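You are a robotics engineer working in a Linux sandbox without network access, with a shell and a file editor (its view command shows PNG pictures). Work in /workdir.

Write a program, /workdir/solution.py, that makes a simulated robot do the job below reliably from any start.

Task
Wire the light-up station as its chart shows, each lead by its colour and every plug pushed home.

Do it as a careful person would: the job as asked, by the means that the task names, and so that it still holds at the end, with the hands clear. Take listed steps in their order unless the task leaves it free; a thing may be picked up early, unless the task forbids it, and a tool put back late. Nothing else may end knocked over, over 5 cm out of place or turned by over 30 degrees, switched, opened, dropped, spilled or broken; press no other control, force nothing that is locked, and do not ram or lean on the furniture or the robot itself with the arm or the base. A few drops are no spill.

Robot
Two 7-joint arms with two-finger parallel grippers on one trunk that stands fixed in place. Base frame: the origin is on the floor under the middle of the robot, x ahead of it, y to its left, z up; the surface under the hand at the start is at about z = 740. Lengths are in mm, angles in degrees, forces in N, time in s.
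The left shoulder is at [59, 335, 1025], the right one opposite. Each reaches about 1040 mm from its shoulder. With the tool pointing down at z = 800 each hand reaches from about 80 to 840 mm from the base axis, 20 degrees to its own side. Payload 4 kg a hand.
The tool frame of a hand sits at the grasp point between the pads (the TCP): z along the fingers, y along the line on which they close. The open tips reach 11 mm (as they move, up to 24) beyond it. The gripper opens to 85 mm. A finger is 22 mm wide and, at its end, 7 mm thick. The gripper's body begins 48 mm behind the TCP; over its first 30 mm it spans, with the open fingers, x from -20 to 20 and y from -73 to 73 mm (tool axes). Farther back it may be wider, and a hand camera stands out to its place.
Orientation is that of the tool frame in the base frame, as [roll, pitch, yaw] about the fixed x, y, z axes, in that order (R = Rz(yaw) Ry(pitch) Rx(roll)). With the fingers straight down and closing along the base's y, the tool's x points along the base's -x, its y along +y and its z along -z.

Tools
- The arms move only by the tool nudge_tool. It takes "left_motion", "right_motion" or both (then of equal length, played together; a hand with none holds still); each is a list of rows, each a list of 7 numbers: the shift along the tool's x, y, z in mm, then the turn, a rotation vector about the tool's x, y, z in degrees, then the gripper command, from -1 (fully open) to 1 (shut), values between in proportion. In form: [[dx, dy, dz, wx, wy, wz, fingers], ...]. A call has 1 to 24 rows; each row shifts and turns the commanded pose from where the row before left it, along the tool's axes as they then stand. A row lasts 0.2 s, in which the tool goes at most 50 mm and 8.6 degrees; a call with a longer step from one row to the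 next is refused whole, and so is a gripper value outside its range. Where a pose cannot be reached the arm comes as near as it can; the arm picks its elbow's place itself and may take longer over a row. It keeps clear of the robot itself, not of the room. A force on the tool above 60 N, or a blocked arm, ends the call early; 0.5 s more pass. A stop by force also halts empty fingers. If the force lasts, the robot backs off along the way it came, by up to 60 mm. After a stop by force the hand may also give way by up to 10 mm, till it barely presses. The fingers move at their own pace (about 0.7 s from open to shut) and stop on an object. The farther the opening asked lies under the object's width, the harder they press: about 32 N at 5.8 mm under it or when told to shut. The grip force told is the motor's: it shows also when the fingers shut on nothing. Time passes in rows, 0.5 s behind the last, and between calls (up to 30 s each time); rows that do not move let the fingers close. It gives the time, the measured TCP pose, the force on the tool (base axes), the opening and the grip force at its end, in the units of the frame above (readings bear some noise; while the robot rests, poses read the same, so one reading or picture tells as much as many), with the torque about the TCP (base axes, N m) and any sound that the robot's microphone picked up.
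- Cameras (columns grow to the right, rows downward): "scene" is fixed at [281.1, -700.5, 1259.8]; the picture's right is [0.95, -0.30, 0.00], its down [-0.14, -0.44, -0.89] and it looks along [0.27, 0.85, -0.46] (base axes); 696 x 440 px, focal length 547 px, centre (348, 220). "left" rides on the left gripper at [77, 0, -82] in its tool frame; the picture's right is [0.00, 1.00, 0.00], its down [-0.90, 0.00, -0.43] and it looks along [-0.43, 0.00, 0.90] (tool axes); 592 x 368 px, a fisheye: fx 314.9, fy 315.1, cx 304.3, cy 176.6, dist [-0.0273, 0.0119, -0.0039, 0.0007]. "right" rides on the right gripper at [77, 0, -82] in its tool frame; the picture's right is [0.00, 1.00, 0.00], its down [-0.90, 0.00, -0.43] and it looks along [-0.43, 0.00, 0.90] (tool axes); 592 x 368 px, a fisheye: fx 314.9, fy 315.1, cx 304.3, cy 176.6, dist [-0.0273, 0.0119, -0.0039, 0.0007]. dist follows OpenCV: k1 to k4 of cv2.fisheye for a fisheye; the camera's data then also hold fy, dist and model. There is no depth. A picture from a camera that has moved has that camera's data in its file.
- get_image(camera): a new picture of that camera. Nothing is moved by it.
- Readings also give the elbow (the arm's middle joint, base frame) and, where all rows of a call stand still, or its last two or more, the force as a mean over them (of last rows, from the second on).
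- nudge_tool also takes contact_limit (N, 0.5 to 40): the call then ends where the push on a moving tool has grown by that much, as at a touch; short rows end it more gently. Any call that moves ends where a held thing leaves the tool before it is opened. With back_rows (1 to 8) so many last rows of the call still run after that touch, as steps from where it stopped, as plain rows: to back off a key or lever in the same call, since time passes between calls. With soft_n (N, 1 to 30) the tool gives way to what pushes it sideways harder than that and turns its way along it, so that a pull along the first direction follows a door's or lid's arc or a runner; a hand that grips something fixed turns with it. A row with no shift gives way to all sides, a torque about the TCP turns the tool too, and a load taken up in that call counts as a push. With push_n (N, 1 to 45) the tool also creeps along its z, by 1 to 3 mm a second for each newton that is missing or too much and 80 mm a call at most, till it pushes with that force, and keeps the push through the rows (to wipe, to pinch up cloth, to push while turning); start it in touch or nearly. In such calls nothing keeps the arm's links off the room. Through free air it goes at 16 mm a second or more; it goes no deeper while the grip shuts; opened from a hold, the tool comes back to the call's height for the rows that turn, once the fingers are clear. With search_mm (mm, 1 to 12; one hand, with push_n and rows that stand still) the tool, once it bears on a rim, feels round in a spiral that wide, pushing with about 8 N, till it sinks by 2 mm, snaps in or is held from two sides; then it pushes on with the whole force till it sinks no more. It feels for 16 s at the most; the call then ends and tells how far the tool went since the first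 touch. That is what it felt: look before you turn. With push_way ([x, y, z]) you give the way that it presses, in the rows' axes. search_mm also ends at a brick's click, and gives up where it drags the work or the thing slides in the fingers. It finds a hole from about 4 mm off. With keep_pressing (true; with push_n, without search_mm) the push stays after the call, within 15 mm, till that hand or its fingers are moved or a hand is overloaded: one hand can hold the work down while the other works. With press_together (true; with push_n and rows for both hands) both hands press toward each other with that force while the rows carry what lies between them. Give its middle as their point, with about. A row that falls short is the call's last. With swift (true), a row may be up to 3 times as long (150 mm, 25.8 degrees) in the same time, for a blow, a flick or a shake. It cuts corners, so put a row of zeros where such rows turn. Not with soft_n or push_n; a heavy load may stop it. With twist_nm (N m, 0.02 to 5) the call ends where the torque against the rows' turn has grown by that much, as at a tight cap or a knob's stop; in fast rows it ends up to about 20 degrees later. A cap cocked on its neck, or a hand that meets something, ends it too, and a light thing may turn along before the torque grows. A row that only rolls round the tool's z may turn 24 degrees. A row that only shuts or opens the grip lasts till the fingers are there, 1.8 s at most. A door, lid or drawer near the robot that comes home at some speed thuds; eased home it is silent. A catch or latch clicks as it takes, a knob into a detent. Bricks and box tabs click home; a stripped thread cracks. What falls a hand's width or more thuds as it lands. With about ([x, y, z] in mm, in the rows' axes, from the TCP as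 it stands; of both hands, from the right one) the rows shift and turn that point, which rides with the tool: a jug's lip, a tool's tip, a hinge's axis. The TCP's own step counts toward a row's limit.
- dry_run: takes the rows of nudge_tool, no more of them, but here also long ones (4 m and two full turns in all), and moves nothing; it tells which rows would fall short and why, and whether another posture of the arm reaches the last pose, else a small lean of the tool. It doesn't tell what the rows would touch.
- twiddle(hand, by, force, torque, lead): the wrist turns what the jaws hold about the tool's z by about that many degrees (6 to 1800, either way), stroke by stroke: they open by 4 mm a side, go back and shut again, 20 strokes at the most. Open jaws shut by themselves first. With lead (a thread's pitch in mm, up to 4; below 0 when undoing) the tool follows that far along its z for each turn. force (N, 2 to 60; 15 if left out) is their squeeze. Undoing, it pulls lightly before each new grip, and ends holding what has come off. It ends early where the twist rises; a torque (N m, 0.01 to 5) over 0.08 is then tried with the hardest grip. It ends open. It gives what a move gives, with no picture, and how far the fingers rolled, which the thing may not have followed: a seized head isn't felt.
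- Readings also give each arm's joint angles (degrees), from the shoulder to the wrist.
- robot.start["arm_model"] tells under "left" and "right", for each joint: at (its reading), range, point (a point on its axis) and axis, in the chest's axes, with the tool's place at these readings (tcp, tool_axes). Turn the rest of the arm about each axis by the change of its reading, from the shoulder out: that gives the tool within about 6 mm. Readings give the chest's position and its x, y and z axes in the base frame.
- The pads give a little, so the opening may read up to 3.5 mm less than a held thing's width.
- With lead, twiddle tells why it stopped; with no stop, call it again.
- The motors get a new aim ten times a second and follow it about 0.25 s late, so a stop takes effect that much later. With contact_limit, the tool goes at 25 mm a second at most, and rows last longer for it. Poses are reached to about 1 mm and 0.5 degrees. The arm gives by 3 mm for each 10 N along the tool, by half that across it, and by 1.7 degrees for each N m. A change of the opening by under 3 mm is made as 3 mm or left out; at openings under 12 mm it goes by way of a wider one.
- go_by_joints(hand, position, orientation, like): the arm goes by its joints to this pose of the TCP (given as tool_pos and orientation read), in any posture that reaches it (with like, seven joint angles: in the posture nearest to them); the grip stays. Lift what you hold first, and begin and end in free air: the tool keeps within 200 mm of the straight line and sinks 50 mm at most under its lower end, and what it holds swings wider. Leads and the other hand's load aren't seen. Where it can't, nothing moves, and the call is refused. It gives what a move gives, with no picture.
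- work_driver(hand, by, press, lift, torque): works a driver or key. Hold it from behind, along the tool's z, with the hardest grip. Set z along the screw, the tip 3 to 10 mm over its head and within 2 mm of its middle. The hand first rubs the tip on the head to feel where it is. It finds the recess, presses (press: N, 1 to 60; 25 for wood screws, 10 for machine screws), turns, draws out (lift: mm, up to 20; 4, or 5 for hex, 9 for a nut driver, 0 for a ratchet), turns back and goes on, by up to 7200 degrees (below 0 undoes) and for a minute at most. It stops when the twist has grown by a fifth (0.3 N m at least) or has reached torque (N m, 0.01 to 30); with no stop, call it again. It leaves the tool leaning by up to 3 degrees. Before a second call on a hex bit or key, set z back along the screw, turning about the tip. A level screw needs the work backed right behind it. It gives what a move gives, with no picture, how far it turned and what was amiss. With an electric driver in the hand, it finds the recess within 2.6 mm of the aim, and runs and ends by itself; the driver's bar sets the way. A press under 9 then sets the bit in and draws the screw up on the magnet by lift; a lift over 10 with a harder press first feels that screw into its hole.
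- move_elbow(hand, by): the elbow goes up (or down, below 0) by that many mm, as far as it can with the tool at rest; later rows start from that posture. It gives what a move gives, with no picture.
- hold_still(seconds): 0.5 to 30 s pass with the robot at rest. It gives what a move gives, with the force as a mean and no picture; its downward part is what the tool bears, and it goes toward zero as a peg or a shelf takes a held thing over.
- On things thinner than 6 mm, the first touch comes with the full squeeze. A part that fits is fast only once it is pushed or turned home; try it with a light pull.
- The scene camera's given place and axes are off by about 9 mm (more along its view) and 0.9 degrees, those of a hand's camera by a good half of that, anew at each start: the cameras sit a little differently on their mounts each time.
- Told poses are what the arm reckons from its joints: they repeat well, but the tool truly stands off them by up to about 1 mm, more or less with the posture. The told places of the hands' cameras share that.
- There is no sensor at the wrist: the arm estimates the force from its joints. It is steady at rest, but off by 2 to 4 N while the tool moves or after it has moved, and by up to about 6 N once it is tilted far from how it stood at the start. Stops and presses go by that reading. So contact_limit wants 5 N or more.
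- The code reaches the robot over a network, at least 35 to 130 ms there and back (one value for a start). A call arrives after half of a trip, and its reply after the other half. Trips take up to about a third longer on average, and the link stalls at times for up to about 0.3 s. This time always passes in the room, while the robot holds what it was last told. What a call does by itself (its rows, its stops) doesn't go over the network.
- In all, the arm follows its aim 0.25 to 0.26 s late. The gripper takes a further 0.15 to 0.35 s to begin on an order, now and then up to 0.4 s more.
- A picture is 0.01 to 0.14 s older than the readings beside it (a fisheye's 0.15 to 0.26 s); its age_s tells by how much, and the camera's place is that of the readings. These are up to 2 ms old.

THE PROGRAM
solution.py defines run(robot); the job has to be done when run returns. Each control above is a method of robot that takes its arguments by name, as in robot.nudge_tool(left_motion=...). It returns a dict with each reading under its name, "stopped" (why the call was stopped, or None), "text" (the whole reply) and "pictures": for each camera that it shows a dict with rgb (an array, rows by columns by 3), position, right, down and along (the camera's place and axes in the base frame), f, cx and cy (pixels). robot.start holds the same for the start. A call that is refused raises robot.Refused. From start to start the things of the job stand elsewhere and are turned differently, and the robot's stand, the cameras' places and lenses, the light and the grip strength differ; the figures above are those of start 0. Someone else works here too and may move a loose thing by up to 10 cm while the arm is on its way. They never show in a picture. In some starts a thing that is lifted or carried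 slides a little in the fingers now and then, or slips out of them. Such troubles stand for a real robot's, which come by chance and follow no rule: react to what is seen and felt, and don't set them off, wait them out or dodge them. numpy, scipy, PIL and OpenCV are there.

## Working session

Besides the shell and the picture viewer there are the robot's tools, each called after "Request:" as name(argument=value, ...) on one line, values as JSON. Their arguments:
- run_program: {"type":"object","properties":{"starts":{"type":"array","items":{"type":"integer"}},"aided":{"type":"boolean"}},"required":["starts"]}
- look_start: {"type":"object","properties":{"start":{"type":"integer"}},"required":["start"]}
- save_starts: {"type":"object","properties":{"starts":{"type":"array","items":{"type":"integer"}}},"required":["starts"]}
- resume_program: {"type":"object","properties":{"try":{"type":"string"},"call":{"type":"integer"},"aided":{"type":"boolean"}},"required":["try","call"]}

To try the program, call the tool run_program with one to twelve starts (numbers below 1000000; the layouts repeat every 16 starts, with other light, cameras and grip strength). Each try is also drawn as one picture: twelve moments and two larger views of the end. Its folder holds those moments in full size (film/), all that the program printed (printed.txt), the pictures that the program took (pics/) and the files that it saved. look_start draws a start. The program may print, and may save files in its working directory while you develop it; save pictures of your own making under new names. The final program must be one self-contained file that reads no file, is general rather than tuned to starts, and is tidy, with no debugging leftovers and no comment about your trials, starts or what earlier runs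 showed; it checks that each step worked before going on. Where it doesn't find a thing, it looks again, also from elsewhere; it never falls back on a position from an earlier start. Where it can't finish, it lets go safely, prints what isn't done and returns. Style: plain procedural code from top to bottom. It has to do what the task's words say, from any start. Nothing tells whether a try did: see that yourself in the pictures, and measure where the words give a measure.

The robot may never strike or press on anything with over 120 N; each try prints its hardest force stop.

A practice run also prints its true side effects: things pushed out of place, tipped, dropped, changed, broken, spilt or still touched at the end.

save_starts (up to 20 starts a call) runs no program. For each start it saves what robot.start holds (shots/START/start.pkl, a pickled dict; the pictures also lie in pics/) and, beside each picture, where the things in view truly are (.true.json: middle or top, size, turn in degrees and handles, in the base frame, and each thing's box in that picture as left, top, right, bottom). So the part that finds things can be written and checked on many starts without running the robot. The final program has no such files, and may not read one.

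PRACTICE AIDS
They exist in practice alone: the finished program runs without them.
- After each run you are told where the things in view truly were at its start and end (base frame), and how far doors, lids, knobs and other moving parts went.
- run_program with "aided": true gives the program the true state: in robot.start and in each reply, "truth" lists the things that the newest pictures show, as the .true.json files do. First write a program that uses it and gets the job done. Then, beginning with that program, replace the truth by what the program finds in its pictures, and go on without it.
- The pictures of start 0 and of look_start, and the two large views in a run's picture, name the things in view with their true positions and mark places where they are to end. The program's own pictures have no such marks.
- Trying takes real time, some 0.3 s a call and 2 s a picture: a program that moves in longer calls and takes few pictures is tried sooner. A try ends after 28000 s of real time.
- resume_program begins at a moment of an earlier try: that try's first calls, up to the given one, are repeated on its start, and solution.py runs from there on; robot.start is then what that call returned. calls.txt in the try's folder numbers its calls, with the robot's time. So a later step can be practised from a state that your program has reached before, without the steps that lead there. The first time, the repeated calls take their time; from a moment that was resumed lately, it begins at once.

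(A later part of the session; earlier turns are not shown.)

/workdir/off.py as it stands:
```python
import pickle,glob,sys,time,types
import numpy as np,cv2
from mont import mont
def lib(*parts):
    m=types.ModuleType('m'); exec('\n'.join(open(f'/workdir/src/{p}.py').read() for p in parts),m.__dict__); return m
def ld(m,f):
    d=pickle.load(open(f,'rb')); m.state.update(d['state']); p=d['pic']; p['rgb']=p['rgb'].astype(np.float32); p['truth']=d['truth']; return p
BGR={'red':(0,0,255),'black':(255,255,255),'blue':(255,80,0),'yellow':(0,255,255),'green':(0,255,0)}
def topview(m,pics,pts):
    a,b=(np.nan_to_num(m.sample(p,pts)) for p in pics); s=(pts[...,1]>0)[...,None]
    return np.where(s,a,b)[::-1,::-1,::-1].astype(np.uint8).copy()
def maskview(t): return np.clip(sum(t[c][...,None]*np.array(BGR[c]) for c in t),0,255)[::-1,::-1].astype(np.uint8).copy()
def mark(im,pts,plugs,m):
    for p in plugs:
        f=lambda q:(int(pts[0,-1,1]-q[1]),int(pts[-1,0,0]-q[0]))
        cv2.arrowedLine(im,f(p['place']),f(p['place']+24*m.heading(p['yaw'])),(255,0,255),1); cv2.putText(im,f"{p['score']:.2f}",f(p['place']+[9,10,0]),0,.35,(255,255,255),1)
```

```bash
cd /workdir && ls && cat mk.sh && wc -l src/*.py final.py && cat src/a_head.py
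```

```text
aid1.py
aid2.py
ba0.py
br.py
cam.py
col.py
colstat.py
cs2.py
ed.py
final.py
lay.py
lib0.py
lib1.py
mk.sh
mont.py
off.py
pics
runs
rv.py
shots
solution.py
src
start0
t1.py
t2.py
t3.py
t4.py
t5.py
tops.py
v
cd /workdir; cat src/a_head.py src/b_see.py src/c_do.py > final.py; cat final.py src/dev.py > solution.py; python3 -c "import solution"
  296 src/a_head.py
  106 src/b_see.py
  352 src/c_do.py
   52 src/dev.py
   12 src/t_survey.py
  754 final.py
 1572 total
"""Wires the light-up station: five leads, ten plugs, as the chart shows.

All planning is done in the station's frame: its origin lies on the table under the
front of the boxes, x points into the boxes, y to the left and z up.  A hand's
attitude is [yaw, lean, tilt]: the yaw is the way a held plug points, the lean turns
the hand about the line on which the fingers close, the tilt about the plug's axis.
"""
import itertools

import cv2
import numpy as np
from scipy.optimize import least_squares
from scipy.spatial.transform import Rotation

# Socket: place along the row, width, height (0: round), contrast of hole and of rim.
SOCKETS = {
    'supply 12V': (259, 5.8, 0, -1, 0),
    'supply 3V': (217, 5.8, 0, -1, 0),
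    'supply LED': (175, 5.8, 0, -1, 0),
    'jig LOGIC': (110, 5.8, 0, -1, 0.8),
    'jig LAMP': (66, 5.8, 0, -1, 0.8),
    'jig SYNC': (22, 3.8, 0, -1, 0.8),
    'jig DATA': (-22, 12.3, 9, -1, 0.8),
    'jig VIDEO': (-66, 14.3, 5.3, -1, 0.8),
    'generator VIDEO': (-130, 14.3, 5.3, -0.25, 1),
    'generator DATA': (-172, 12.3, 9, -0.25, 1),
    'generator AUX': (-214, 3.8, 0, -0.25, 1),
    'generator SYNC': (-256, 3.8, 0, -0.25, 1),
}
CHART = {
    'red': ('supply LED', 'jig LAMP'),
    'black': ('supply 3V', 'jig LOGIC'),
    'blue': ('generator VIDEO', 'jig VIDEO'),
    'yellow': ('generator DATA', 'jig DATA'),
    'green': ('generator SYNC', 'jig SYNC'),
}
# Plug: width and height of its body, length of its metal tip.
PLUGS = {'red': (12, 12, 10), 'blue': (20, 11, 10), 'black': (12, 12, 10),
         'yellow': (15, 12, 14), 'green': (11, 11, 15)}
KEYED = ('blue', 'yellow')
HALF_BODY = 14
CORD = 360
SPAN = 403          # between the middles of the two plugs of a straight lead
SOCKET_HEIGHT = 36
TABLE_HEIGHT = 740
FINGERTIP = 24      # beyond the TCP, with the fingers nearly shut
SIDES = {'left': 1, 'right': -1}
# Poses (x, y, z, yaw, lean) of the left hand for measuring the sockets; the right hand mirrors them.
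CLOSE_VIEWS = ((-60, -50, 100, 25, 25), (-60, 0, 100, 0, 30), (-90, 90, 75, 0, 30), (-60, 180, 100, -10, 25),
               (-40, 80, 110, 0, 5), (-50, 120, 105, 35, 15), (-110, 150, 110, 80, 20))
SURVEY_VIEWS = ((-200, 150, 275), (-150, 190, 215), (-260, 140, 320))
UP = np.array([0, 0, 1.0])

state = {}


# ---------------------------------------------------------------- moving

def wrap(angle):
    return (angle + 180) % 360 - 180


def heading(yaw):
    return np.array([np.cos(np.radians(yaw)), np.sin(np.radians(yaw)), 0])


def axes(attitude):
    yaw, lean, tilt = attitude
    return Rotation.from_euler('ZXY', [yaw, tilt, 180 - lean], degrees=True).as_matrix()


def to_station(station, position, turn):
    """Takes a pose from the base frame to that of a station at [x, y, z, yaw]."""
    back = Rotation.from_euler('z', -station[3], degrees=True).as_matrix()
    return back @ (position - station[:3]), back @ turn


def base_pose(hand):
    reply = state['reply']
    turn = Rotation.from_euler('xyz', reply[hand + '_orientation'], degrees=True)
    return np.array(reply[hand + '_tool_pos'], float), turn.as_matrix()


def pose(hand):
    """Where the hand is: position and attitude, the yaw counted on through full turns."""
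    position, turn = to_station(state[hand]['station'], *base_pose(hand))
    yaw, tilt, pitch = Rotation.from_matrix(turn).as_euler('ZXY', degrees=True)
    aimed = state[hand]['aim'][1]
    return position, aimed + wrap(np.array([yaw, 180 - pitch, tilt]) - aimed)


def send(robot, rows, **limits):
    """Plays the rows of each hand; returns whether they all ran."""
    reply = state['reply'] = robot.nudge_tool(**{hand + '_motion': part for hand, part in rows.items()}, **limits)
    heard = ' '.join(line for line in reply['text'].splitlines() if line.startswith('heard'))
    state['heard'] += heard
    if 'pop' in heard:
        state['doubted'] |= set(state['home'])
    return not reply['stopped'] and 'out of reach' not in reply['text']


def move(robot, goals, step=40, **limits):
    """Moves the hands together, each straight to its (position, attitude); returns whether they got there."""
    starts = {hand: np.concatenate(state[hand]['aim']) for hand in goals}
    ways = {hand: np.concatenate(goals[hand]) - starts[hand] for hand in goals}
    count = 1 + int(max(max(np.linalg.norm(way[:3]) / step, np.abs(way[3:]).sum() / 7.5) for way in ways.values()))
    rows = {hand: [] for hand in goals}
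    for hand, way in ways.items():
        turns = [axes(starts[hand][3:] + way[3:] * i / count) for i in range(count + 1)]
        for before, after in zip(turns, turns[1:]):
            twist = Rotation.from_matrix(before.T @ after).as_rotvec(degrees=True)
            rows[hand].append([*(before.T @ way[:3] / count).tolist(), *twist.tolist(), fingers(hand)])
    for first in range(0, count, 24):
        arrived = send(robot, {hand: part[first:first + 24] for hand, part in rows.items()}, **limits)
        for hand, way in ways.items():
            aim = starts[hand] + way * min(1, (first + 24) / count)
            state[hand]['aim'] = aim[:3], aim[3:]
            # Rows go on from the commanded pose; the reading only corrects its drift, or replaces it after a stop.
            trust = 1 if not arrived else 0 if limits else min(0.7, np.linalg.norm(way[:3]) / 150)
            state[hand]['aim'] = tuple(np.split(aim + trust * (np.concatenate(pose(hand)) - aim), 2))
        if not arrived:
            return False
    return True


def fingers(hand):
    return 1 - 2 * state[hand]['gap'] / 85


def grip(robot, hand, gap):
    """Drives the fingers to that gap and returns the opening that they reach."""
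    state[hand]['gap'] = gap
    send(robot, {hand: [[0, 0, 0, 0, 0, 0, fingers(hand)]]})
    return state['reply'][hand + '_opening']


def rise(robot, *hands):
    """Lifts those hands that are low straight up, clear of the boxes."""
    low = {hand: state[hand]['aim'] for hand in hands if state[hand]['aim'][0][2] < 115}
    if low:
        move(robot, {hand: ([*position[:2], 130], attitude) for hand, (position, attitude) in low.items()})


def park(robot, *hands):
    rise(robot, *hands)
    move(robot, {hand: ([-240, 330 * SIDES[hand], 240], [45 * SIDES[hand], 0, 0]) for hand in hands})


# ---------------------------------------------------------------- cameras

def shoot(robot, hand):
    """A picture from the hand at rest, with the pose of that hand in the base frame."""
    state['reply'] = robot.hold_still(seconds=0.5)
    picture = dict(robot.get_image(camera=hand)['pictures'][hand])
    picture['rgb'] = np.ascontiguousarray(picture['rgb'], np.float32)
    picture['hand'], picture['tool'] = hand, base_pose(hand)
    return picture


def told_mount(hand, picture):
    position, turn = base_pose(hand)
    view = Rotation.from_matrix(np.column_stack([picture['right'], picture['down'], picture['along']]))
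    return turn.T @ (np.array(picture['position']) - position), turn.T @ view.as_matrix()


def camera_pose(picture):
    own = state[picture['hand']]
    position, turn = to_station(own['station'], *picture['tool'])
    place, view = own['mount']
    error = Rotation.from_rotvec(own['mount error'][3:], degrees=True).as_matrix()
    return position + turn @ (place + own['mount error'][:3]), turn @ view @ error


def project(picture, points):
    position, view = camera_pose(picture)
    x, y, z = np.moveaxis((points - position) @ view, -1, 0)
    radius = np.hypot(x, y) + 1e-9
    angle = np.arctan2(radius, z)
    scale = angle * np.polyval([*picture['dist'][::-1], 1], angle ** 2) / radius
    return np.stack([picture['cx'] + picture['f'] * scale * x, picture['cy'] + picture['fy'] * scale * y], -1)


def sample(picture, points):
    """The picture's colours at a grid of points; NaN where they are out of view."""
    pixels = project(picture, points).astype(np.float32)
    return cv2.remap(picture['rgb'], pixels[..., 0], pixels[..., 1], cv2.INTER_LINEAR, borderValue=(np.nan,) * 3)


def grid(xs, ys, zs):
    return np.stack(np.meshgrid(xs, ys, zs, indexing='ij'), -1).astype(float).squeeze()


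def ticks(half, pitch=1.0):
    return np.arange(-int(half / pitch), int(half / pitch) + 1) * pitch


# ---------------------------------------------------------------- finding the station

def socket_place(name):
    return np.array([0, SOCKETS[name][0], SOCKET_HEIGHT], float)


def socket_pattern(name, pitch, blur):
    _, width, height, hole_shade, rim_shade = SOCKETS[name]
    y, z = np.meshgrid(ticks(width / 2 + 3, pitch), ticks((height or width) / 2 + 3, pitch), indexing='ij')
    outside = np.maximum(abs(y) - width / 2, abs(z) - height / 2) if height else np.hypot(y, z) - width / 2
    hole = np.clip(0.5 - outside / pitch, 0, 1)
    rim = np.clip(0.5 - (outside - 0.7) / pitch, 0, 1) - hole
    return cv2.GaussianBlur((hole_shade * hole + rim_shade * rim).astype(np.float32), (0, 0), blur / pitch)


def shade(picture, points):
    return np.nan_to_num(sample(picture, points)[..., 1:].mean(-1))


def search_station(picture):
    """Tries places and turns of the row of sockets against one picture; returns the best."""
    ys, zs = ticks(560, 0.7), SOCKET_HEIGHT + ticks(130, 0.7)
    wall = shade(picture, grid(0, ys, zs))
    eye = camera_pose(picture)[0]
    x, y, z, yaw = np.meshgrid(ticks(130, 4), ticks(200, 4), ticks(20, 10), np.radians(ticks(12, 1.5)), indexing='ij')
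    score = -0.02 * abs(z)
    for name in SOCKETS:
        pattern = socket_pattern(name, 0.7, 0.7)
        match = cv2.dilate(cv2.matchTemplate(wall, pattern, cv2.TM_CCOEFF_NORMED), np.ones((7, 7), np.uint8))
        along = SOCKETS[name][0]
        scale = -eye[0] / np.maximum(x - along * np.sin(yaw) - eye[0], 50)
        row = (eye[1] + (y + along * np.cos(yaw) - eye[1]) * scale - ys[0]) / 0.7 - pattern.shape[0] // 2
        column = (eye[2] + (z + SOCKET_HEIGHT - eye[2]) * scale - zs[0]) / 0.7 - pattern.shape[1] // 2
        score = score + np.maximum(match, 0)[np.clip(row.round().astype(int), 0, match.shape[0] - 1),
                                             np.clip(column.round().astype(int), 0, match.shape[1] - 1)] ** 2
    best = np.unravel_index(score.argmax(), score.shape)
    return np.array([x[best], y[best], z[best], np.degrees(yaw[best])])


def spot_socket(picture, name, radius):
    """The pixel of a socket's middle, looked for within that radius of where it should be."""
    place = socket_place(name)
    sight = place - camera_pose(picture)[0]
    if sight[0] < 0.55 * np.linalg.norm(sight):
        return None
    pattern = socket_pattern(name, 0.25, 0.4)
    patch = place + grid(0, *(ticks(radius + size // 2 * 0.25, 0.25) for size in pattern.shape))
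    match = cv2.matchTemplate(shade(picture, patch), pattern, cv2.TM_CCOEFF_NORMED)
    i, j = np.unravel_index(match.argmax(), match.shape)
    if match[i, j] < 0.7 or not (0 < i < len(match) - 1 and 0 < j < len(match) - 1):
        return None
    shift = [k + (a - c) / (2 * (a - 2 * b + c) - 1e-9)
             for k, (a, b, c) in ((i, match[i - 1:i + 2, j]), (j, match[i, j - 1:j + 2]))]
    return project(picture, place + np.array([0, *shift]) * 0.25 - [0, radius, radius])


def fit_station(hand, pictures):
    """Fits the station's pose and the camera's mount to the sockets; returns how many sightings agree."""
    own = state[hand]

    def misses(values):
        own['station'], own['mount error'] = values[:4], values[4:]
        pixels = [(project(picture, places) - seen).ravel() for picture, places, seen in sightings]
        return np.concatenate(pixels + [values[4:] * [0.05, 0.05, 0.05, 0.5, 0.5, 0.5], [2 * (values[2] - TABLE_HEIGHT)]])

    for radius in (10, 4, 2):
        sightings = []
        for picture in pictures:
            found = [(socket_place(name), spot_socket(picture, name, radius)) for name in SOCKETS]
            found = [pair for pair in found if pair[1] is not None]
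            if found:
                sightings.append((picture, *map(np.array, zip(*found))))
        if not sightings:
            return 0
        fit = least_squares(misses, np.r_[own['station'], own['mount error']], loss='cauchy', f_scale=1 + radius / 4)
        errors = misses(fit.x)[:-7].reshape(-1, 2)
    own['aim'] = pose(hand)
    return int((np.linalg.norm(errors, axis=1) < 2).sum())


def calibrate(robot, hand):
    """Finds the station with this hand's camera, from afar and then from close by."""
    side, own = SIDES[hand], state[hand]
    guess = own['station'].copy()
    for x, y in ((-160, 60), (-210, 0), (-130, 160)):
        own['station'], own['mount error'] = guess.copy(), np.zeros(6)
        own['aim'] = pose(hand)
        move(robot, {hand: ([x, y * side, 170], [0, 30, 0])})
        pictures = [shoot(robot, hand)]
        own['station'] = guess + search_station(pictures[0])
        if fit_station(hand, pictures) < 5:
            continue
        for x, y, z, yaw, lean in CLOSE_VIEWS:
            move(robot, {hand: ([x, y * side, z], [yaw * side, lean, 0])})
            pictures.append(shoot(robot, hand))
        if fit_station(hand, pictures) >= 20:
            return True
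    return False
```

```bash
cd /workdir && cat src/b_see.py
```

```text
# ---------------------------------------------------------------- finding the leads

def ramp(value, low, high):
    return np.clip((value - low) / (high - low), 0, 1)


def top_view(picture, points):
    """The picture on a grid over the table, its colours in proportion to those of the mat around."""
    colours = sample(picture, grid(np.arange(-280, -10, 4), ticks(280, 4), 0)).reshape(-1, 3)
    colours = colours[colours[:, 1] > 1.25 * colours[:, 0]]
    mat = np.median(colours, 0) if len(colours) else np.ones(3)
    view = np.nan_to_num((sample(picture, points) + 2) / (mat + 2), nan=1)
    light = np.where(points[..., 0] < 0, view[..., 1], 1)
    light = cv2.medianBlur(np.clip(100 * light, 45, 160).astype(np.uint8), 51) / 100
    return (view / light[..., None]).astype(np.float32)


def tints(view):
    """How much each point of a top view looks like each lead, from 0 to 1."""
    red, green, blue = np.moveaxis(np.log(view), -1, 0)
    warm, cool = red - green, blue - green
    return {'red': ramp(warm, 0.8, 1.2) * ramp(cool, -0.6, -0.35),
            'blue': ramp(cool, 0.2, 0.45),
            'black': (ramp(warm - green, 0.45, 0.8) * ramp(warm, -0.08, 0.1) * ramp(-warm, -0.9, -0.65)
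                      * ramp(-green, 0.25, 0.45) * ramp(-abs(cool), -0.3, -0.18)),
            'yellow': ramp(-cool, 0.35, 0.65) * ramp(warm, 0.2, 0.45) * ramp(-warm, -1.3, -1.05),
            'green': ramp(-cool, 0.1, 0.28) * ramp(-warm, -0.25, -0.05)}


def plug_pattern(colour, yaw):
    """Scores a plug's body and the root of its cord, with nothing of that colour round them."""
    x, y = np.meshgrid(ticks(30), ticks(30), indexing='ij')
    along, across = x * heading(yaw)[0] + y * heading(yaw)[1], abs(y * heading(yaw)[0] - x * heading(yaw)[1])
    body = np.maximum(abs(along) - HALF_BODY, across - PLUGS[colour][0] / 2)
    root = np.maximum(abs(along + 20) - 8, across - 2.5)
    inside = ramp(-np.minimum(body, root), -0.5, 1.5)
    around = ramp(np.minimum(body, root), 0, 2.5) * ramp(-body, -11, -9)
    return ((inside - 0.7 * around) / inside.sum()).astype(np.float32)


def find_plugs(tint, points, colour):
    """The plugs of that colour that lie on the table, best first, in a map with a pitch of 1 mm."""
    width, height, tip = PLUGS[colour]
    yaws = np.arange(-180, 180, 4)
    patterns = np.array([plug_pattern(colour, yaw).ravel() for yaw in yaws])
    cells = (cv2.blur(tint, (7, 7)) > 0.5) & (points[..., 0] < -8) & (abs(points[..., 1]) < 305)
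    windows = np.lib.stride_tricks.sliding_window_view(np.pad(tint, 30), (61, 61))[cells]
    scores, places = windows.reshape(-1, 61 * 61) @ patterns.T, points[cells]
    plugs = []
    while scores.max(initial=0) > 0.5:
        cell, turn = np.unravel_index(scores.argmax(), scores.shape)
        if places[cell, 0] + (HALF_BODY + tip) * heading(yaws[turn])[0] < 2:
            plugs.append({'colour': colour, 'place': np.array([*places[cell, :2], height / 2]),
                          'yaw': float(yaws[turn]), 'score': float(scores[cell, turn])})
        scores[np.linalg.norm(places - places[cell], axis=1) < 30] = 0
    return plugs


def map_table(pictures):
    """A top view of the whole mat, each part taken from the nearer camera."""
    points = grid(np.arange(-330, 0), ticks(330), 6)
    left, right = (top_view(picture, points) for picture in pictures)
    share = ramp(points[..., 1:2], -10, 10).astype(np.float32)
    return share * left + (1 - share) * right, points


def trace_cord(tint, points, plugs):
    """The row of the map in which the cord runs, for each column between its two plugs."""
    (x0, y0), (x1, y1) = sorted(((plug['place'] - points[0, 0])[:2].astype(int) for plug in plugs), key=lambda cell: cell[1])
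    gain = cv2.GaussianBlur(tint, (0, 0), 1.2)
    total = -abs(np.arange(len(gain)) - x0).astype(float)
    turns = []
    for column in range(y0, y1):
        options = np.array([np.roll(total, k) - 0.1 * abs(k) for k in (-1, 0, 1)])
        turns.append(options.argmax(0) - 1)
        total = options.max(0) + gain[:, column]
    rows, row = np.full(gain.shape[1], -1), x1
    for column in range(y1 - 1, y0 - 1, -1):
        rows[column] = row
        row = (row - turns[column - y0][row]) % len(gain)
    return rows


def find_crossings(view, tint, points, plugs):
    """Pairs (upper, lower) of loose leads of which one lies across the other: the upper one's colour shows there."""
    ends = {colour: [plug for plug in plugs if plug['colour'] == colour] for colour in CHART}
    cords = {colour: trace_cord(tint[colour], points, ends[colour]) for colour in CHART if len(ends[colour]) == 2}
    crossings = []
    for pair in itertools.combinations(cords, 2):
        shared = np.flatnonzero((cords[pair[0]] >= 0) & (cords[pair[1]] >= 0))
        if len(shared) < 20:
            continue
        apart = (cords[pair[0]] - cords[pair[1]])[shared]
        sides = np.sign(apart)
        middle = np.argmax(abs(2 * np.cumsum(sides) - sides - sides.sum()) - 0.01 * abs(apart))
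        if abs(apart[middle]) < 5:
            there = shared[max(0, middle - 4):middle + 5]
            unlike = {}
            for colour in pair:
                usual = np.median(view[cords[colour][shared], shared], 0)
                change = np.log(view[cords[colour][there], there] / usual)
                unlike[colour] = np.linalg.norm(change - 0.7 * change.mean(1, keepdims=True), axis=1).max()
            crossings.append(tuple(sorted(pair, key=unlike.get)))
    return crossings
```

```bash
cd /workdir && cat src/c_do.py; cat src/dev.py
```

```text
def survey(robot, x, y, z):
    """Looks down on the mat with both hands; returns the loose plugs and how their leads cross."""
    rise(robot, *SIDES)
    for hand in SIDES:
        state[hand]['gap'] = 85
    move(robot, {hand: ([x, y * side, z], [0, 0, 0]) for hand, side in SIDES.items()})
    view, points = map_table([shoot(robot, hand) for hand in SIDES])
    park(robot, *SIDES)
    tint, plugs = tints(view), []
    for colour in CHART:
        seen, loose = find_plugs(tint[colour], points, colour), len(open_sockets(colour))
        plugs += seen[:loose]
        if any(plug['score'] > 0.75 for plug in seen[loose:]):
            state['doubted'] |= set(CHART[colour]) & set(state['home'])
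    state['map'] = tint, points
    return plugs, find_crossings(view, tint, points, plugs)


# ---------------------------------------------------------------- planning

def open_sockets(colour):
    return [name for name in CHART[colour] if name not in state['home']]


def loop_clearance(colour, place):
    """How far a plug lying there keeps out of the room that the plugged-in lead's loop takes."""
    a, b = (SOCKETS[name][0] for name in CHART[colour])
    radius = abs(a - b) / 2 + 4
    tip = -37 - (CORD - 0.57 * abs(a - b)) / 2
    x, y = place[..., 0], place[..., 1]
    room = 12 + 6 * ramp(x, -185, -160) + 14 * ramp(x, -120, -85)
    return np.hypot(np.minimum(0, x - tip - radius), y - (a + b) / 2) - radius - room


def finger_clearance(plug, place, plugs):
    """How far the fingers keep off the plugs of other leads when they take the plug from there."""
    clearance = np.full(place.shape[:-1], 99.0)
    for other in plugs:
        if other['colour'] != plug['colour']:
            apart = other['place'] - place
            beside = (PLUGS[plug['colour']][0] + PLUGS[other['colour']][0]) / 2 + 12
            clearance = np.minimum(clearance, np.maximum(abs(apart @ heading(plug['yaw'])) - 38,
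                                                         abs(apart @ heading(plug['yaw'] + 90)) - beside))
    for spot in state['bad spots']:
        clearance = np.minimum(clearance, np.linalg.norm(place - spot, axis=-1) - 15)
    return clearance


def choose_order(colours, plugs, crossings):
    """Half-done leads first, upper leads before lower ones, and as little shifting out of the loops' way as can be."""
    done = [colour for colour in CHART if not open_sockets(colour)]
    slides = ticks(90, 10)

    def effort(colour, earlier):
        places = np.array([plug['place'] for plug in plugs if plug['colour'] == colour])[:, None] + grid(0, slides, 0)
        covered = np.any([abs(places[..., 1]) > 268] + [loop_clearance(loop, places) < 0 for loop in done + list(earlier)], 0)
        to_front = (covered * (50 + 3 * np.maximum(0, places[..., 0] + 210))).sum(0)
        return ((to_front + abs(slides) + 30 * (slides != 0)).min()
                + sum(500 * ((colour, other) in crossings) + 2000 * (len(open_sockets(colour)) < len(open_sockets(other)))
                      + 5 * (list(PLUGS).index(colour) < list(PLUGS).index(other)) for other in earlier))

    return min(itertools.permutations(colours), key=lambda order: sum(effort(colour, order[:i]) for i, colour in enumerate(order)))


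def tilt_needed(plug):
    """How far the hand must tilt away from the boxes to get at the plug."""
    along, across, _ = abs(heading(plug['yaw']))
    return float(np.clip((52 * across + 12 * along + 2 + plug['place'][0]) / (1.55 * across + 0.01), 0, 30))


def stretch(hand, position, attitude):
    """From the shoulder to the wrist, with the hand at that pose."""
    shoulder = to_station(state[hand]['station'], np.array([59, 335 * SIDES[hand], 1025]), np.eye(3))[0]
    return np.linalg.norm(position - 309.5 * axes(attitude)[:, 2] - shoulder)


def plan_hold(plug, hands, socket=None):
    """The easiest grip on the plug from which the arm also reaches the socket."""
    options = []
    for hand, flip, lean in itertools.product(hands, (0, 1), (0, 10, 20, 30)):
        turned = 180 * flip * SIDES[hand]
        tilt = tilt_needed(plug)
        attitude = np.array([plug['yaw'] + turned, -lean if flip else lean, -tilt * np.sign(heading(plug['yaw'] + turned)[1])])
        if not -20 <= attitude[0] * SIDES[hand] <= 275 or (lean > 20 and not flip):
            continue
        tip = plug['place'] - 3 * heading(plug['yaw'])
        tip[2] = 4.5 + 11 * np.sin(np.radians(lean))
        position = tip - FINGERTIP * axes(attitude)[:, 2]
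        front = axes(attitude).T @ (plug['place'] + HALF_BODY * heading(plug['yaw']) - position) * [1, 0, 1]
        hold = {'hand': hand, 'colour': plug['colour'], 'socket': socket, 'position': position, 'attitude': attitude,
                'square': np.array([turned, attitude[1], 0])}
        length = stretch(hand, position, attitude)
        if socket:
            hold['seat'] = socket_place(socket) - axes(hold['square']) @ front
            length = max(length, stretch(hand, hold['seat'], hold['square']) + 8)
        options.append((lean + 15 * flip + 5 * max(0, length - 715) + 0.01 * length, hold))
    return min(options, key=lambda option: option[0])[1] if options else None


def trouble(plug, place, plugs, order, margin):
    """By how many mm the plug, lying there, is too near to other plugs or to the loops made before its turn."""
    loops = [colour for colour in CHART if not open_sockets(colour)] + list(order[:order.index(plug['colour'])])
    clearances = [loop_clearance(colour, place) for colour in loops] + [finger_clearance(plug, place, plugs)]
    return sum(np.clip(margin - clearance, 0, 40) for clearance in clearances)


def clear_spot(plug, plugs, order):
    """The best place to put the plug, minding where that drags its other end; and what is gained by it."""
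    tint, points = state['map']
    cords = sum(tint[colour] for colour in CHART if colour != plug['colour'])
    places = points[::5, ::5] * [1, 1, 0] + UP * plug['place'][2]
    way = np.linalg.norm((places - plug['place']) * [1.5, 1, 0], axis=-1)
    cost = way + way ** 2 / 100
    passed = np.cumsum(cv2.blur(cords, (45, 1)), 0)[::5, ::5]
    cost += 50 * abs(passed - passed[np.argmin(abs(places[:, 0, 0] - plug['place'][0]))])
    cost += 1e4 * ((places[..., 0] > -45) | (places[..., 0] < -268) | (abs(places[..., 1]) > 265))
    for name in set(CHART[plug['colour']]) & set(state['home']):
        cost += 1e4 * (np.linalg.norm(places - socket_place(name), axis=-1) > CORD - 10)
    ends = [(plug, places)]
    for other in plugs:
        if other is not plug and other['colour'] == plug['colour']:
            apart = other['place'] - places
            distance = np.linalg.norm(apart, axis=-1) + 1e-9
            ends.append((other, places + apart * np.minimum(1, SPAN / distance)[..., None]))
            cost += 3 * np.maximum(0, SPAN - 20 - distance)
    for end, place in ends:
        cost += 20 * (trouble(end, place, plugs, order, 6) - trouble(end, end['place'], plugs, order, 6))
        cells = np.clip((place - points[0, 0])[..., :2].astype(int), 0, np.array(cords.shape) - 1)
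        cost += 400 * cv2.blur(cords, (45, 17))[cells[..., 0], cells[..., 1]]
    return places[np.unravel_index(cost.argmin(), cost.shape)], -cost.min()


def choose_shift(plugs, order):
    """The plug and place that best ease a lead that lies badly, or None."""
    badly = {plug['colour'] for plug in plugs if trouble(plug, plug['place'], plugs, order, 0) > 0}
    options = [(plug, *clear_spot(plug, plugs, order)) for plug in plugs
               if plug['colour'] in badly and finger_clearance(plug, plug['place'], plugs) >= 0]
    options = [option for option in options if option[2] > 0]
    return max(options, key=lambda option: option[2])[:2] if options else None


# ---------------------------------------------------------------- handling plugs

def holding(hold):
    return abs(state['reply'][hold['hand'] + '_opening'] - PLUGS[hold['colour']][0]) < 1.6


def let_go(robot, hold):
    grip(robot, hold['hand'], PLUGS[hold['colour']][0] + 9)
    park(robot, hold['hand'])


def take(robot, plug, hands, socket=None):
    """Looks at the plug from close by and grips it; returns the hold, or None."""
    hold, colour = plan_hold(plug, hands, socket), plug['colour']
    if not hold:
        return None
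    hand = hold['hand']
    state[hand]['gap'] = 50
    move(robot, {hand: (hold['position'] - 110 * axes(hold['attitude'])[:, 2], hold['attitude'])})
    points = grid(plug['place'][0] + ticks(55), plug['place'][1] + ticks(55), 6)
    seen = find_plugs(tints(top_view(shoot(robot, hand), points))[colour], points, colour)
    seen = [near for near in seen if np.linalg.norm(near['place'] - plug['place']) < 20 and abs(near['yaw'] - plug['yaw']) < 30]
    if not seen:
        park(robot, hand)
        return None
    hold = plan_hold(seen[0], [hand], socket) or hold
    state[hand]['gap'] = PLUGS[colour][0] + 8
    move(robot, {hand: (hold['position'] + 50 * UP, hold['attitude'])})
    move(robot, {hand: (hold['position'], hold['attitude'])}, step=4, contact_limit=9)
    if pose(hand)[0][2] - hold['position'][2] < 4:
        grip(robot, hand, 0)
        if holding(hold):
            return hold
    state['bad spots'].append(seen[0]['place'])
    let_go(robot, hold)
    return None


def rake(robot, plug):
    """Hooks the shut fingers behind the cord of a plug that lies by the boxes and draws it forward."""
    hand = 'left' if plug['place'][1] > 0 else 'right'
    attitude = np.array([90, 0, -27]) * SIDES[hand]
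    tip = plug['place'] - 30 * heading(plug['yaw'])
    tip[0], tip[2] = min(tip[0] + 17, -10), 4.5
    position = tip - FINGERTIP * axes(attitude)[:, 2]
    state[hand]['gap'] = 0
    move(robot, {hand: (position + [-15, 0, 110], attitude)})
    move(robot, {hand: (position + 50 * UP, attitude)})
    move(robot, {hand: (position, attitude)}, step=4, contact_limit=7)
    position = pose(hand)[0] + [-40 - tip[0], 0, 0]
    move(robot, {hand: (position, attitude)}, step=4, contact_limit=10)
    move(robot, {hand: (position + [5, 0, 0], attitude)})
    park(robot, hand)


def carry(robot, goals, step=25):
    """Moves the holds that still have their plugs to their goals."""
    for _ in range(2):
        ways = {hold['hand']: (position, attitude) for hold, position, attitude in goals if holding(hold)}
        if not ways or move(robot, ways, step):
            break


def lay_down(robot, hold, position, attitude):
    carry(robot, [(hold, position + 18 * UP, attitude)])
    if holding(hold):
        move(robot, {hold['hand']: (position + 0.5 * UP, attitude)}, step=3, contact_limit=8)
    let_go(robot, hold)


def put_back(robot, hold, plugs):
    """Lays a plug that is still held on a clear part of the mat."""
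    position, attitude = state[hold['hand']]['aim']
    position = np.array([min(position[0], -90), position[1], max(position[2], 80)])
    carry(robot, [(hold, position, attitude)])
    colour = hold['colour']
    plug = {'colour': colour, 'place': position * [1, 1, 0], 'yaw': attitude[0]}
    spot = clear_spot(plug, [other for other in plugs if other['colour'] != colour], [colour])[0]
    carry(robot, [(hold, [*spot[:2], 80], attitude)])
    lay_down(robot, hold, np.array([*spot[:2], hold['position'][2]]), attitude)


def shift(robot, plug, spot):
    hold = take(robot, plug, SIDES)
    if hold:
        carry(robot, [(hold, hold['position'] + 18 * UP, hold['attitude'])])
        lay_down(robot, hold, hold['position'] + (spot - plug['place']) * [1, 1, 0], hold['attitude'])


def push_home(robot, hold, seat):
    """Pushes the held plug at the socket, harder once its tip is in, and eases off; returns whether it snapped in."""
    hand, square = hold['hand'], hold['square']
    state['heard'] = ''
    for beyond, force in ((10, 18), (17, 35), (25, 40)):
        move(robot, {hand: (seat + [beyond, 0, 0], square)}, step=2.5, contact_limit=force)
        position = pose(hand)[0]
        if 'snap' in state['heard'] or position[0] < seat[0] - PLUGS[hold['colour']][2] + 4.5:
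            break
    move(robot, {hand: (position - [1, 0, 0], square)})
    return 'snap' in state['heard']


def plug_in(robot, hold):
    """Feels for the socket with the plug's tip, round the place where it should be, and pushes it home."""
    hand, square, tip = hold['hand'], hold['square'], PLUGS[hold['colour']][2]
    carry(robot, [(hold, hold['seat'] + [-75, 0, 35], square)])
    carry(robot, [(hold, hold['seat'] + [-tip - 14, 0, 0], square)])
    for y, z in ((0, 0), (0, 2), (0, -2), (2, 0), (-2, 0), (0, 4), (0, -4), (2, 2), (-2, 2), (2, -2), (-2, -2)):
        if not holding(hold):
            return False
        seat = hold['seat'] + [0, y, z]
        move(robot, {hand: (seat + [-tip - 5, 0, 0], square)})
        if push_home(robot, hold, seat):
            state['home'][hold['socket']] = dict(hold, seat=pose(hand)[0])
            return True
        move(robot, {hand: (seat + [-tip - 5, 0, 0], square)})
    return False


def wire(robot, colour, plugs):
    """Takes the lead's loose ends, draws it out from under the loops and plugs it in."""
    sockets = sorted(open_sockets(colour), key=lambda name: -SOCKETS[name][0])
    ends = sorted((plug for plug in plugs if plug['colour'] == colour), key=lambda plug: -plug['place'][1])
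    if len(ends) == 2 and ends[0]['place'][1] - ends[1]['place'][1] > 280:
        jobs = list(zip(ends, (['left'], ['right']), sockets))
    else:
        jobs = [(ends[0], SIDES, sockets[0 if ends[0]['place'][1] > 0 else -1])]
    holds = []
    for job in jobs:
        hold = take(robot, *job)
        if not hold:
            for other in holds:
                let_go(robot, other)
            return
        holds.append(hold)
    holds.sort(key=lambda hold: hold['socket'].startswith('jig'))
    carry(robot, [(hold, hold['position'] + [-5, 0, 45], hold['attitude']) for hold in holds])
    if len(holds) == 2 and state['home'] and max(plug['place'][0] for plug in ends) > -215:
        carry(robot, [(hold, [-250, hold['position'][1], hold['position'][2] + 55], hold['attitude']) for hold in holds])
    if not all(map(holding, holds)):
        for hold in sorted(holds, key=holding):
            put_back(robot, hold, plugs) if holding(hold) else let_go(robot, hold)
        return
    first, side = holds[0], SIDES[holds[0]['hand']]
    goals = [(first, [-130, first['seat'][1], 120], first['square'] + [20 * side, 0, 0])]
    goals += [(hold, [-190, first['seat'][1] - 270 * side, 120], hold['square'] - [60 * side, 0, 0]) for hold in holds[1:]]
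    carry(robot, goals)
    for hold in holds:
        if holding(hold) and not plug_in(robot, hold) and holding(hold):
            put_back(robot, hold, plugs)
        else:
            let_go(robot, hold)


def recheck(robot, socket, plugs):
    """Grips a plug that may have been pulled loose and presses it home; forgets the socket if it is not there."""
    hold = state['home'].pop(socket)
    hand, seat, square = hold['hand'], hold['seat'], hold['square']
    state[hand]['gap'] = PLUGS[hold['colour']][0] + 9
    move(robot, {hand: (seat + [-3, 0, 80], square)})
    move(robot, {hand: (seat + [-3, 0, 0], square)}, step=5, contact_limit=9)
    grip(robot, hand, 0)
    if holding(hold):
        if push_home(robot, hold, seat - [3, 0, 0]) or abs(pose(hand)[0][0] - seat[0] + 3) < 2 or plug_in(robot, hold):
            state['home'][socket] = hold
        elif holding(hold):
            return put_back(robot, hold, plugs)
    let_go(robot, hold)


def run(robot):
    state.update({'reply': robot.start, 'heard': '', 'home': {}, 'doubted': set(), 'bad spots': []})
    for hand in SIDES:
        state[hand] = {'station': np.array([660, 0, TABLE_HEIGHT, 0.0]), 'aim': (None, np.zeros(3)), 'gap': 85,
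                       'mount': told_mount(hand, robot.start['pictures'][hand]), 'mount error': np.zeros(6)}
        state[hand]['aim'] = pose(hand)
    park(robot, *SIDES)
    for hand in SIDES:
        found = calibrate(robot, hand)
        park(robot, hand)
        if not found:
            print('Nothing is wired: the sockets were not found.')
            return
    tries, shifts, rechecks = dict.fromkeys(CHART, 0), 0, 0
    while True:
        for viewpoint in SURVEY_VIEWS:
            plugs, crossings = survey(robot, *viewpoint)
            if len(plugs) + len(state['home']) == 2 * len(CHART):
                break
        if state['doubted'] and rechecks < 3:
            rechecks += 1
            for socket in sorted(state['doubted'] & set(state['home'])):
                recheck(robot, socket, plugs)
            state['doubted'] = set()
            continue
        colours = [colour for colour in CHART if tries[colour] < 5 and any(plug['colour'] == colour for plug in plugs)]
        if not colours:
            break
        plugs = [plug for plug in plugs if plug['colour'] in colours]
        order = choose_order(colours, plugs, crossings)
        cramped = [plug for plug in plugs if tilt_needed(plug) > (6 if plug['colour'] in KEYED or tries[plug['colour']] else 16)]
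        easing = choose_shift(plugs, order)
        if shifts < 15 and (cramped or easing):
            shifts += 1
            rake(robot, cramped[0]) if cramped else shift(robot, *easing)
        else:
            tries[order[0]] += 1
            state['bad spots'] = []
            wire(robot, order[0], plugs)
    missing = [f'{colour} to {name}' for colour in CHART for name in open_sockets(colour)]
    print('Not plugged in: ' + ', '.join(missing) if missing else 'All five leads are plugged in.')


# ======== development hooks
import pickle, copy, sys
np.set_printoptions(precision=1, suppress=True, linewidth=160)
DEV = {'n': 0}
_run, _shoot = run, shoot
def LOG(*a):
    with open('log.txt', 'a') as f: print(*a, file=f)
class Spy:
    def __init__(self, r): self._r = r
    def __getattr__(self, k):
        f = getattr(self._r, k)
        if k not in ('nudge_tool', 'get_image'): return f
        def g(**kw):
            r = f(**kw)
            if k == 'get_image': DEV['truth'] = r.get('truth')
            else:
                fr = sys._getframe(); names = []
                while fr and len(names) < 6: names.append(fr.f_code.co_name); fr = fr.f_back
                who = [n for n in names[1:] if n not in ('send', 'move', 'grip')][0]
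                ex = [l[:150] for l in r['text'].splitlines() if l.startswith('heard') or 'reach' in l or 'short' in l or 'clear' in l]
                state['reply'] = r
                LOG(f"  {r['time_s']:.0f} {who}", *[f"{h[0]} {pose(h)[0]} {(pose(h)[1]+180)%360-180} F{np.array(r[h+'_wrist_force'])} o{r[h+'_opening']}" for h in SIDES if h + '_motion' in kw], (r['stopped'] or '')[:70], *ex)
            return r
        return g
def shoot(robot, hand):
    p = _shoot(robot, hand); DEV['n'] += 1
    who = sys._getframe(1).f_code.co_name
    if who.startswith('<'): who = sys._getframe(2).f_code.co_name
    q = dict(p); q['rgb'] = p['rgb'].astype(np.uint8)
    pickle.dump(dict(pic=q, truth=DEV.get('truth'), state={k: v for k, v in state.items() if k not in ('reply', 'map')}), open(f"p{DEV['n']:03d}_{who}_{hand}.pkl", 'wb'))
    LOG(f"  pic {DEV['n']} {who} {hand}")
    return p
def run(robot):
    _run(Spy(robot))
def _fmt(v):
    if isinstance(v, dict) and 'hand' in v: return f"<{v['hand'][0]} {v['colour']} {v['socket']} {v['attitude']}>"
    if isinstance(v, dict) and 'place' in v: return f"({v['colour']} {v['place'][:2]} {v.get('yaw')} {v.get('score', 0):.2f})"
    if isinstance(v, (list, tuple)): return '[' + ' '.join(map(_fmt, v)) + ']'
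    if isinstance(v, dict): return '*'
    return str(v)
def _trace(name, nargs):
    f = globals()[name]
    def g(*a, **k):
        LOG('>', name, *[_fmt(x) for x in a if not isinstance(x, Spy)][:nargs])
        r = f(*a, **k)
        LOG('<', name, _fmt(r))
        if name == 'calibrate': LOG('= station', a[1], state[a[1]]['station'], state[a[1]]['mount error'])
        return r
    globals()[name] = g
for _n, _k in dict(calibrate=1, survey=3, choose_order=0, take=1, shift=2, rake=1, recheck=1, put_back=1, wire=1, plug_in=1, push_home=0).items(): _trace(_n, _k)
```

View /workdir/start0/pics/000_scene.png

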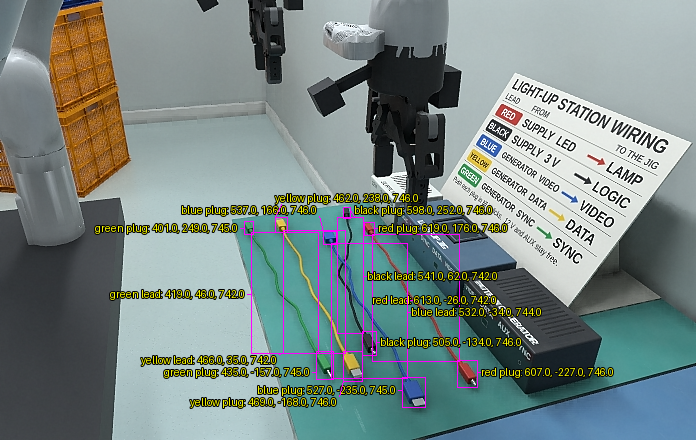

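```bash
cd /workdir && ls runs shots v && ls runs/016* | head -40 && cat br.py && cat rv.py && cat ed.py && cat shots/0/pics/*scene*.true.json | head -c 3000
```

```text
runs:
002_start0
003_start0
003_start1
003_start10
003_start12
003_start14
003_start15
003_start2
003_start5
003_start8
004_start0
006_start1
006_start12
006_start3
007_start1
008_start11
009_start0
009_start1
009_start10
009_start12
009_start2
010_start0
010_start10
010_start12
010_start2
011_start0
011_start4
012_start1
013_start1
014_start0
014_start1
014_start2
015_start0
015_start10
015_start12
015_start14
015_start4
015_start8
016_start51
016_start53
016_start54
016_start55
016_start57
016_start59
016_start61
016_start63

shots:
0
1
10
11
12
13
14
15
16
17
18
19
2
20
21
22
23
24
25
26
27
28
29
3
30
31
32
33
34
35
4
5
6
7
8
9

v:
a.png
b.png
cal.pkl
runs/016_start51:
calls.txt
film
film.png
log.txt
p001_calibrate_left.pkl
p002_calibrate_left.pkl
p003_calibrate_left.pkl
p004_calibrate_left.pkl
p005_calibrate_left.pkl
p006_calibrate_left.pkl
p007_calibrate_left.pkl
p008_calibrate_left.pkl
p009_calibrate_right.pkl
p010_calibrate_right.pkl
p011_calibrate_right.pkl
p012_calibrate_right.pkl
p013_calibrate_right.pkl
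p014_calibrate_right.pkl
p015_calibrate_right.pkl
p016_calibrate_right.pkl
p017_survey_left.pkl
p018_survey_right.pkl
p019_take_left.pkl
p020_survey_left.pkl
p021_survey_right.pkl
p022_take_left.pkl
p023_take_right.pkl
p024_survey_left.pkl
p025_survey_right.pkl
p026_take_left.pkl
p027_take_right.pkl
p028_survey_left.pkl
p029_survey_right.pkl
p030_take_left.pkl
p031_take_right.pkl
p032_survey_left.pkl
p033_survey_right.pkl
p034_take_left.pkl
p035_take_right.pkl
"""brief of logs"""
import sys,re,glob
for d in sorted(x for a in sys.argv[1:] for x in glob.glob(a)):
    out=[]; n=0
    for l in open(d+'/log.txt'):
        l=l.strip()
        if l.startswith('= station'): out.append('['+' '.join(l.split('[')[1].split(']')[0].split())+']')
        elif l.startswith('< survey'):
            x=re.findall(r'\[(\w+) (\w+)\]',l); out.append(f"s{n}:{l.count('(')}"+''.join(f' {a}>{b}' for a,b in x)); n+=1
        elif l.startswith('> wire'): out.append(l.split()[2].upper())
        elif l.startswith('> shift'): out.append('shift'+re.sub(r'\.\d*','',' '.join(l[7:].split())))
        elif l.startswith('> rake'): out.append('rake'+re.sub(r'\.\d*','',' '.join(l[6:].split())))
        elif l.startswith('> ') and l.split()[1] in('recheck','put_back','roll_over','reseat'): out.append(l.split()[1])
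        elif l=='< take None': out.append('TAKE-FAIL')
        elif l=='< push_home False': out.append('x')
        elif l=='< push_home True': out.append('+')
        elif l=='< plug_in False': out.append('PLUG-FAIL')
        elif l.startswith('! '): out.append(l)
        for k,v in (('pop','POP'),('thud','THUD'),('left the tool','LEFT'),('blocked','BLOCKED'),('passed its limit','60N'),('out of reach','REACH')):
            if k in l: out.append(f'<{v} {l.split()[0]} {l.split()[1]}>')
    print(d.split('/')[-1],' '.join(out))
"""review: python3 rv.py runs/NNN_startS  -> mosaics of surveys + brief log"""
from off import *
import re
m=lib('a_head','b_see')
def views(d,sel=None,mask=False):
    F=sorted(glob.glob(d+'/p*_survey_*.pkl')); out=[]
    for i in range(0,len(F)-1,2):
        if sel and i//2 not in sel and i//2-len(F)//2 not in sel: continue
        pics=[ld(m,f) for f in F[i:i+2]]; pts=m.grid(np.arange(-300,30),m.ticks(320),6)
        im=topview(m,pics,pts)
        if mask:
            vw,p2=m.map_table(pics); t=m.tints(vw); b=maskview(t); mark(b,p2,[p for c in t for p in m.find_plugs(t[c],p2,c)],m); out.append((b,''))
        out.append((im,d.split('/')[-1]+f' s{i//2}'))
    return out
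if __name__=='__main__':
    ds=[a for a in sys.argv[1:] if a.startswith('runs')]; sel=[int(a) for a in sys.argv[1:] if re.fullmatch(r'-?\d+',a)]
    V=[v for d in ds for v in views(d,sel,'m' in sys.argv)]
    cols=4 if len(V)>6 else 3 if len(V)>4 else 2
    mont([v[0] for v in V],'v/a.png',cols,{4:.62,3:.8,2:1.0}[cols],labels=[v[1] for v in V])
import re
def sub(f,a,b):
    s=open(f'/workdir/src/{f}.py').read(); assert s.count(a)==1,(s.count(a),a); open(f'/workdir/src/{f}.py','w').write(s.replace(a,b))
def fn(f,name,new):
    s=open(f'/workdir/src/{f}.py').read(); a=s.index(f'def {name}('); m=re.search(r'\n\n\n(?=\S)',s[a:]); b=a+m.start() if m else len(s.rstrip('\n'))
    open(f'/workdir/src/{f}.py','w').write(s[:a]+new.strip('\n')+s[b:])
{"time_s": 0.0, "things": [{"name": "red lead", "centre": [613.0, -26.0, 742.0], "corners": [[607.0, -206.0, 746.0], [607.0, -206.0, 746.0], [618.0, 154.0, 746.0], [618.0, 154.0, 746.0]], "top_z": 746.0, "box": [372, 234, 459, 361]}, {"name": "red plug", "centre": [619.0, 176.0, 746.0], "size": [12.0, 12.0, 46.0], "yaw": -2.0, "tilt": 90, "foot_top_z": [740.0, 752.0], "box": [364, 222, 374, 235]}, {"name": "red plug", "centre": [607.0, -227.0, 746.0], "size": [12.0, 12.0, 46.0], "yaw": 178.0, "tilt": 90, "foot_top_z": [740.0, 752.0], "box": [457, 360, 477, 387]}, {"name": "blue lead", "centre": [532.0, -34.0, 744.0], "corners": [[536.0, 145.0, 746.0], [528.0, -214.0, 745.0], [528.0, -214.0, 745.0], [536.0, 145.0, 746.0]], "top_z": 746.0, "box": [331, 243, 407, 378]}, {"name": "blue plug", "centre": [537.0, 166.0, 746.0], "size": [20.0, 11.0, 46.0], "yaw": -4.0, "tilt": 89, "foot_top_z": [740.0, 751.0], "box": [323, 231, 336, 244]}, {"name": "blue plug", "centre": [527.0, -235.0, 745.0], "size": [20.0, 11.0, 46.0], "yaw": 176.0, "tilt":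 90, "foot_top_z": [740.0, 751.0], "box": [402, 377, 425, 407]}, {"name": "black lead", "centre": [541.0, 62.0, 742.0], "corners": [[506.0, -113.0, 746.0], [506.0, -113.0, 746.0], [594.0, 232.0, 746.0], [594.0, 232.0, 746.0]], "top_z": 746.0, "box": [337, 217, 363, 333]}, {"name": "black plug", "centre": [598.0, 252.0, 746.0], "size": [12.0, 12.0, 46.0], "yaw": -13.0, "tilt": 90, "foot_top_z": [740.0, 752.0], "box": [343, 207, 350, 218]}, {"name": "black plug", "centre": [505.0, -134.0, 746.0], "size": [12.0, 12.0, 46.0], "yaw": 179.0, "tilt": 90, "foot_top_z": [740.0, 752.0], "box": [362, 331, 376, 355]}, {"name": "yellow lead", "centre": [466.0, 35.0, 742.0], "corners": [[462.0, 215.0, 746.0], [468.0, -145.0, 746.0], [468.0, -145.0, 746.0], [462.0, 215.0, 746.0]], "top_z": 746.0, "box": [283, 230, 345, 353]}, {"name": "yellow plug", "centre": [462.0, 238.0, 746.0], "size": [15.0, 12.0, 50.0], "yaw": 1.0, "tilt": 90, "foot_top_z": [740.0, 752.0], "box": [275, 217, 287, 232]}, {"name": "yellow plug", "centre": [469.0, -168.0, 746.0], "size": [15.0, 12.0, 50.0], "yaw": -179.0, "tilt": 90, "foot_top_z": [740.0, 752.0], "box": [343, 351, 362, 381]}, {"name": "green lead", "centre": [419.0, 46.0, 742.0], "corners": [[403.0, 225.0, 745.0], [433.0, -133.0, 745.0], [433.0, -133.0, 745.0], [403.0, 225.0, 745.0]], "top_z": 745.0, "box": [251, 232, 318, 353]}, {"name": "green plug", "centre": [401.0, 249.0, 745.0], "size": [11.0, 11.0, 51.0], "yaw": 5.0, "tilt": 90, "foot_top_z": [740.0, 751.0], "box": [244, 221, 253, 234]}, {"name": "green plug", "centre": [435.0, -157.0, 745.0], "size": [11.0, 11.0, 51.0], "yaw": -175.0, "tilt": 90, "foot_top_z": [740.0, 751.0], "box": [316, 351, 333, 379]}, {"name": "brass guide plate", "centre": [500.0, -445.0, 744.0], "size": [120.0, 56.0, 8.0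], "yaw": -86.0, "tilt": 0, "foot_top_z": [740.0, 748.0]}]}
```

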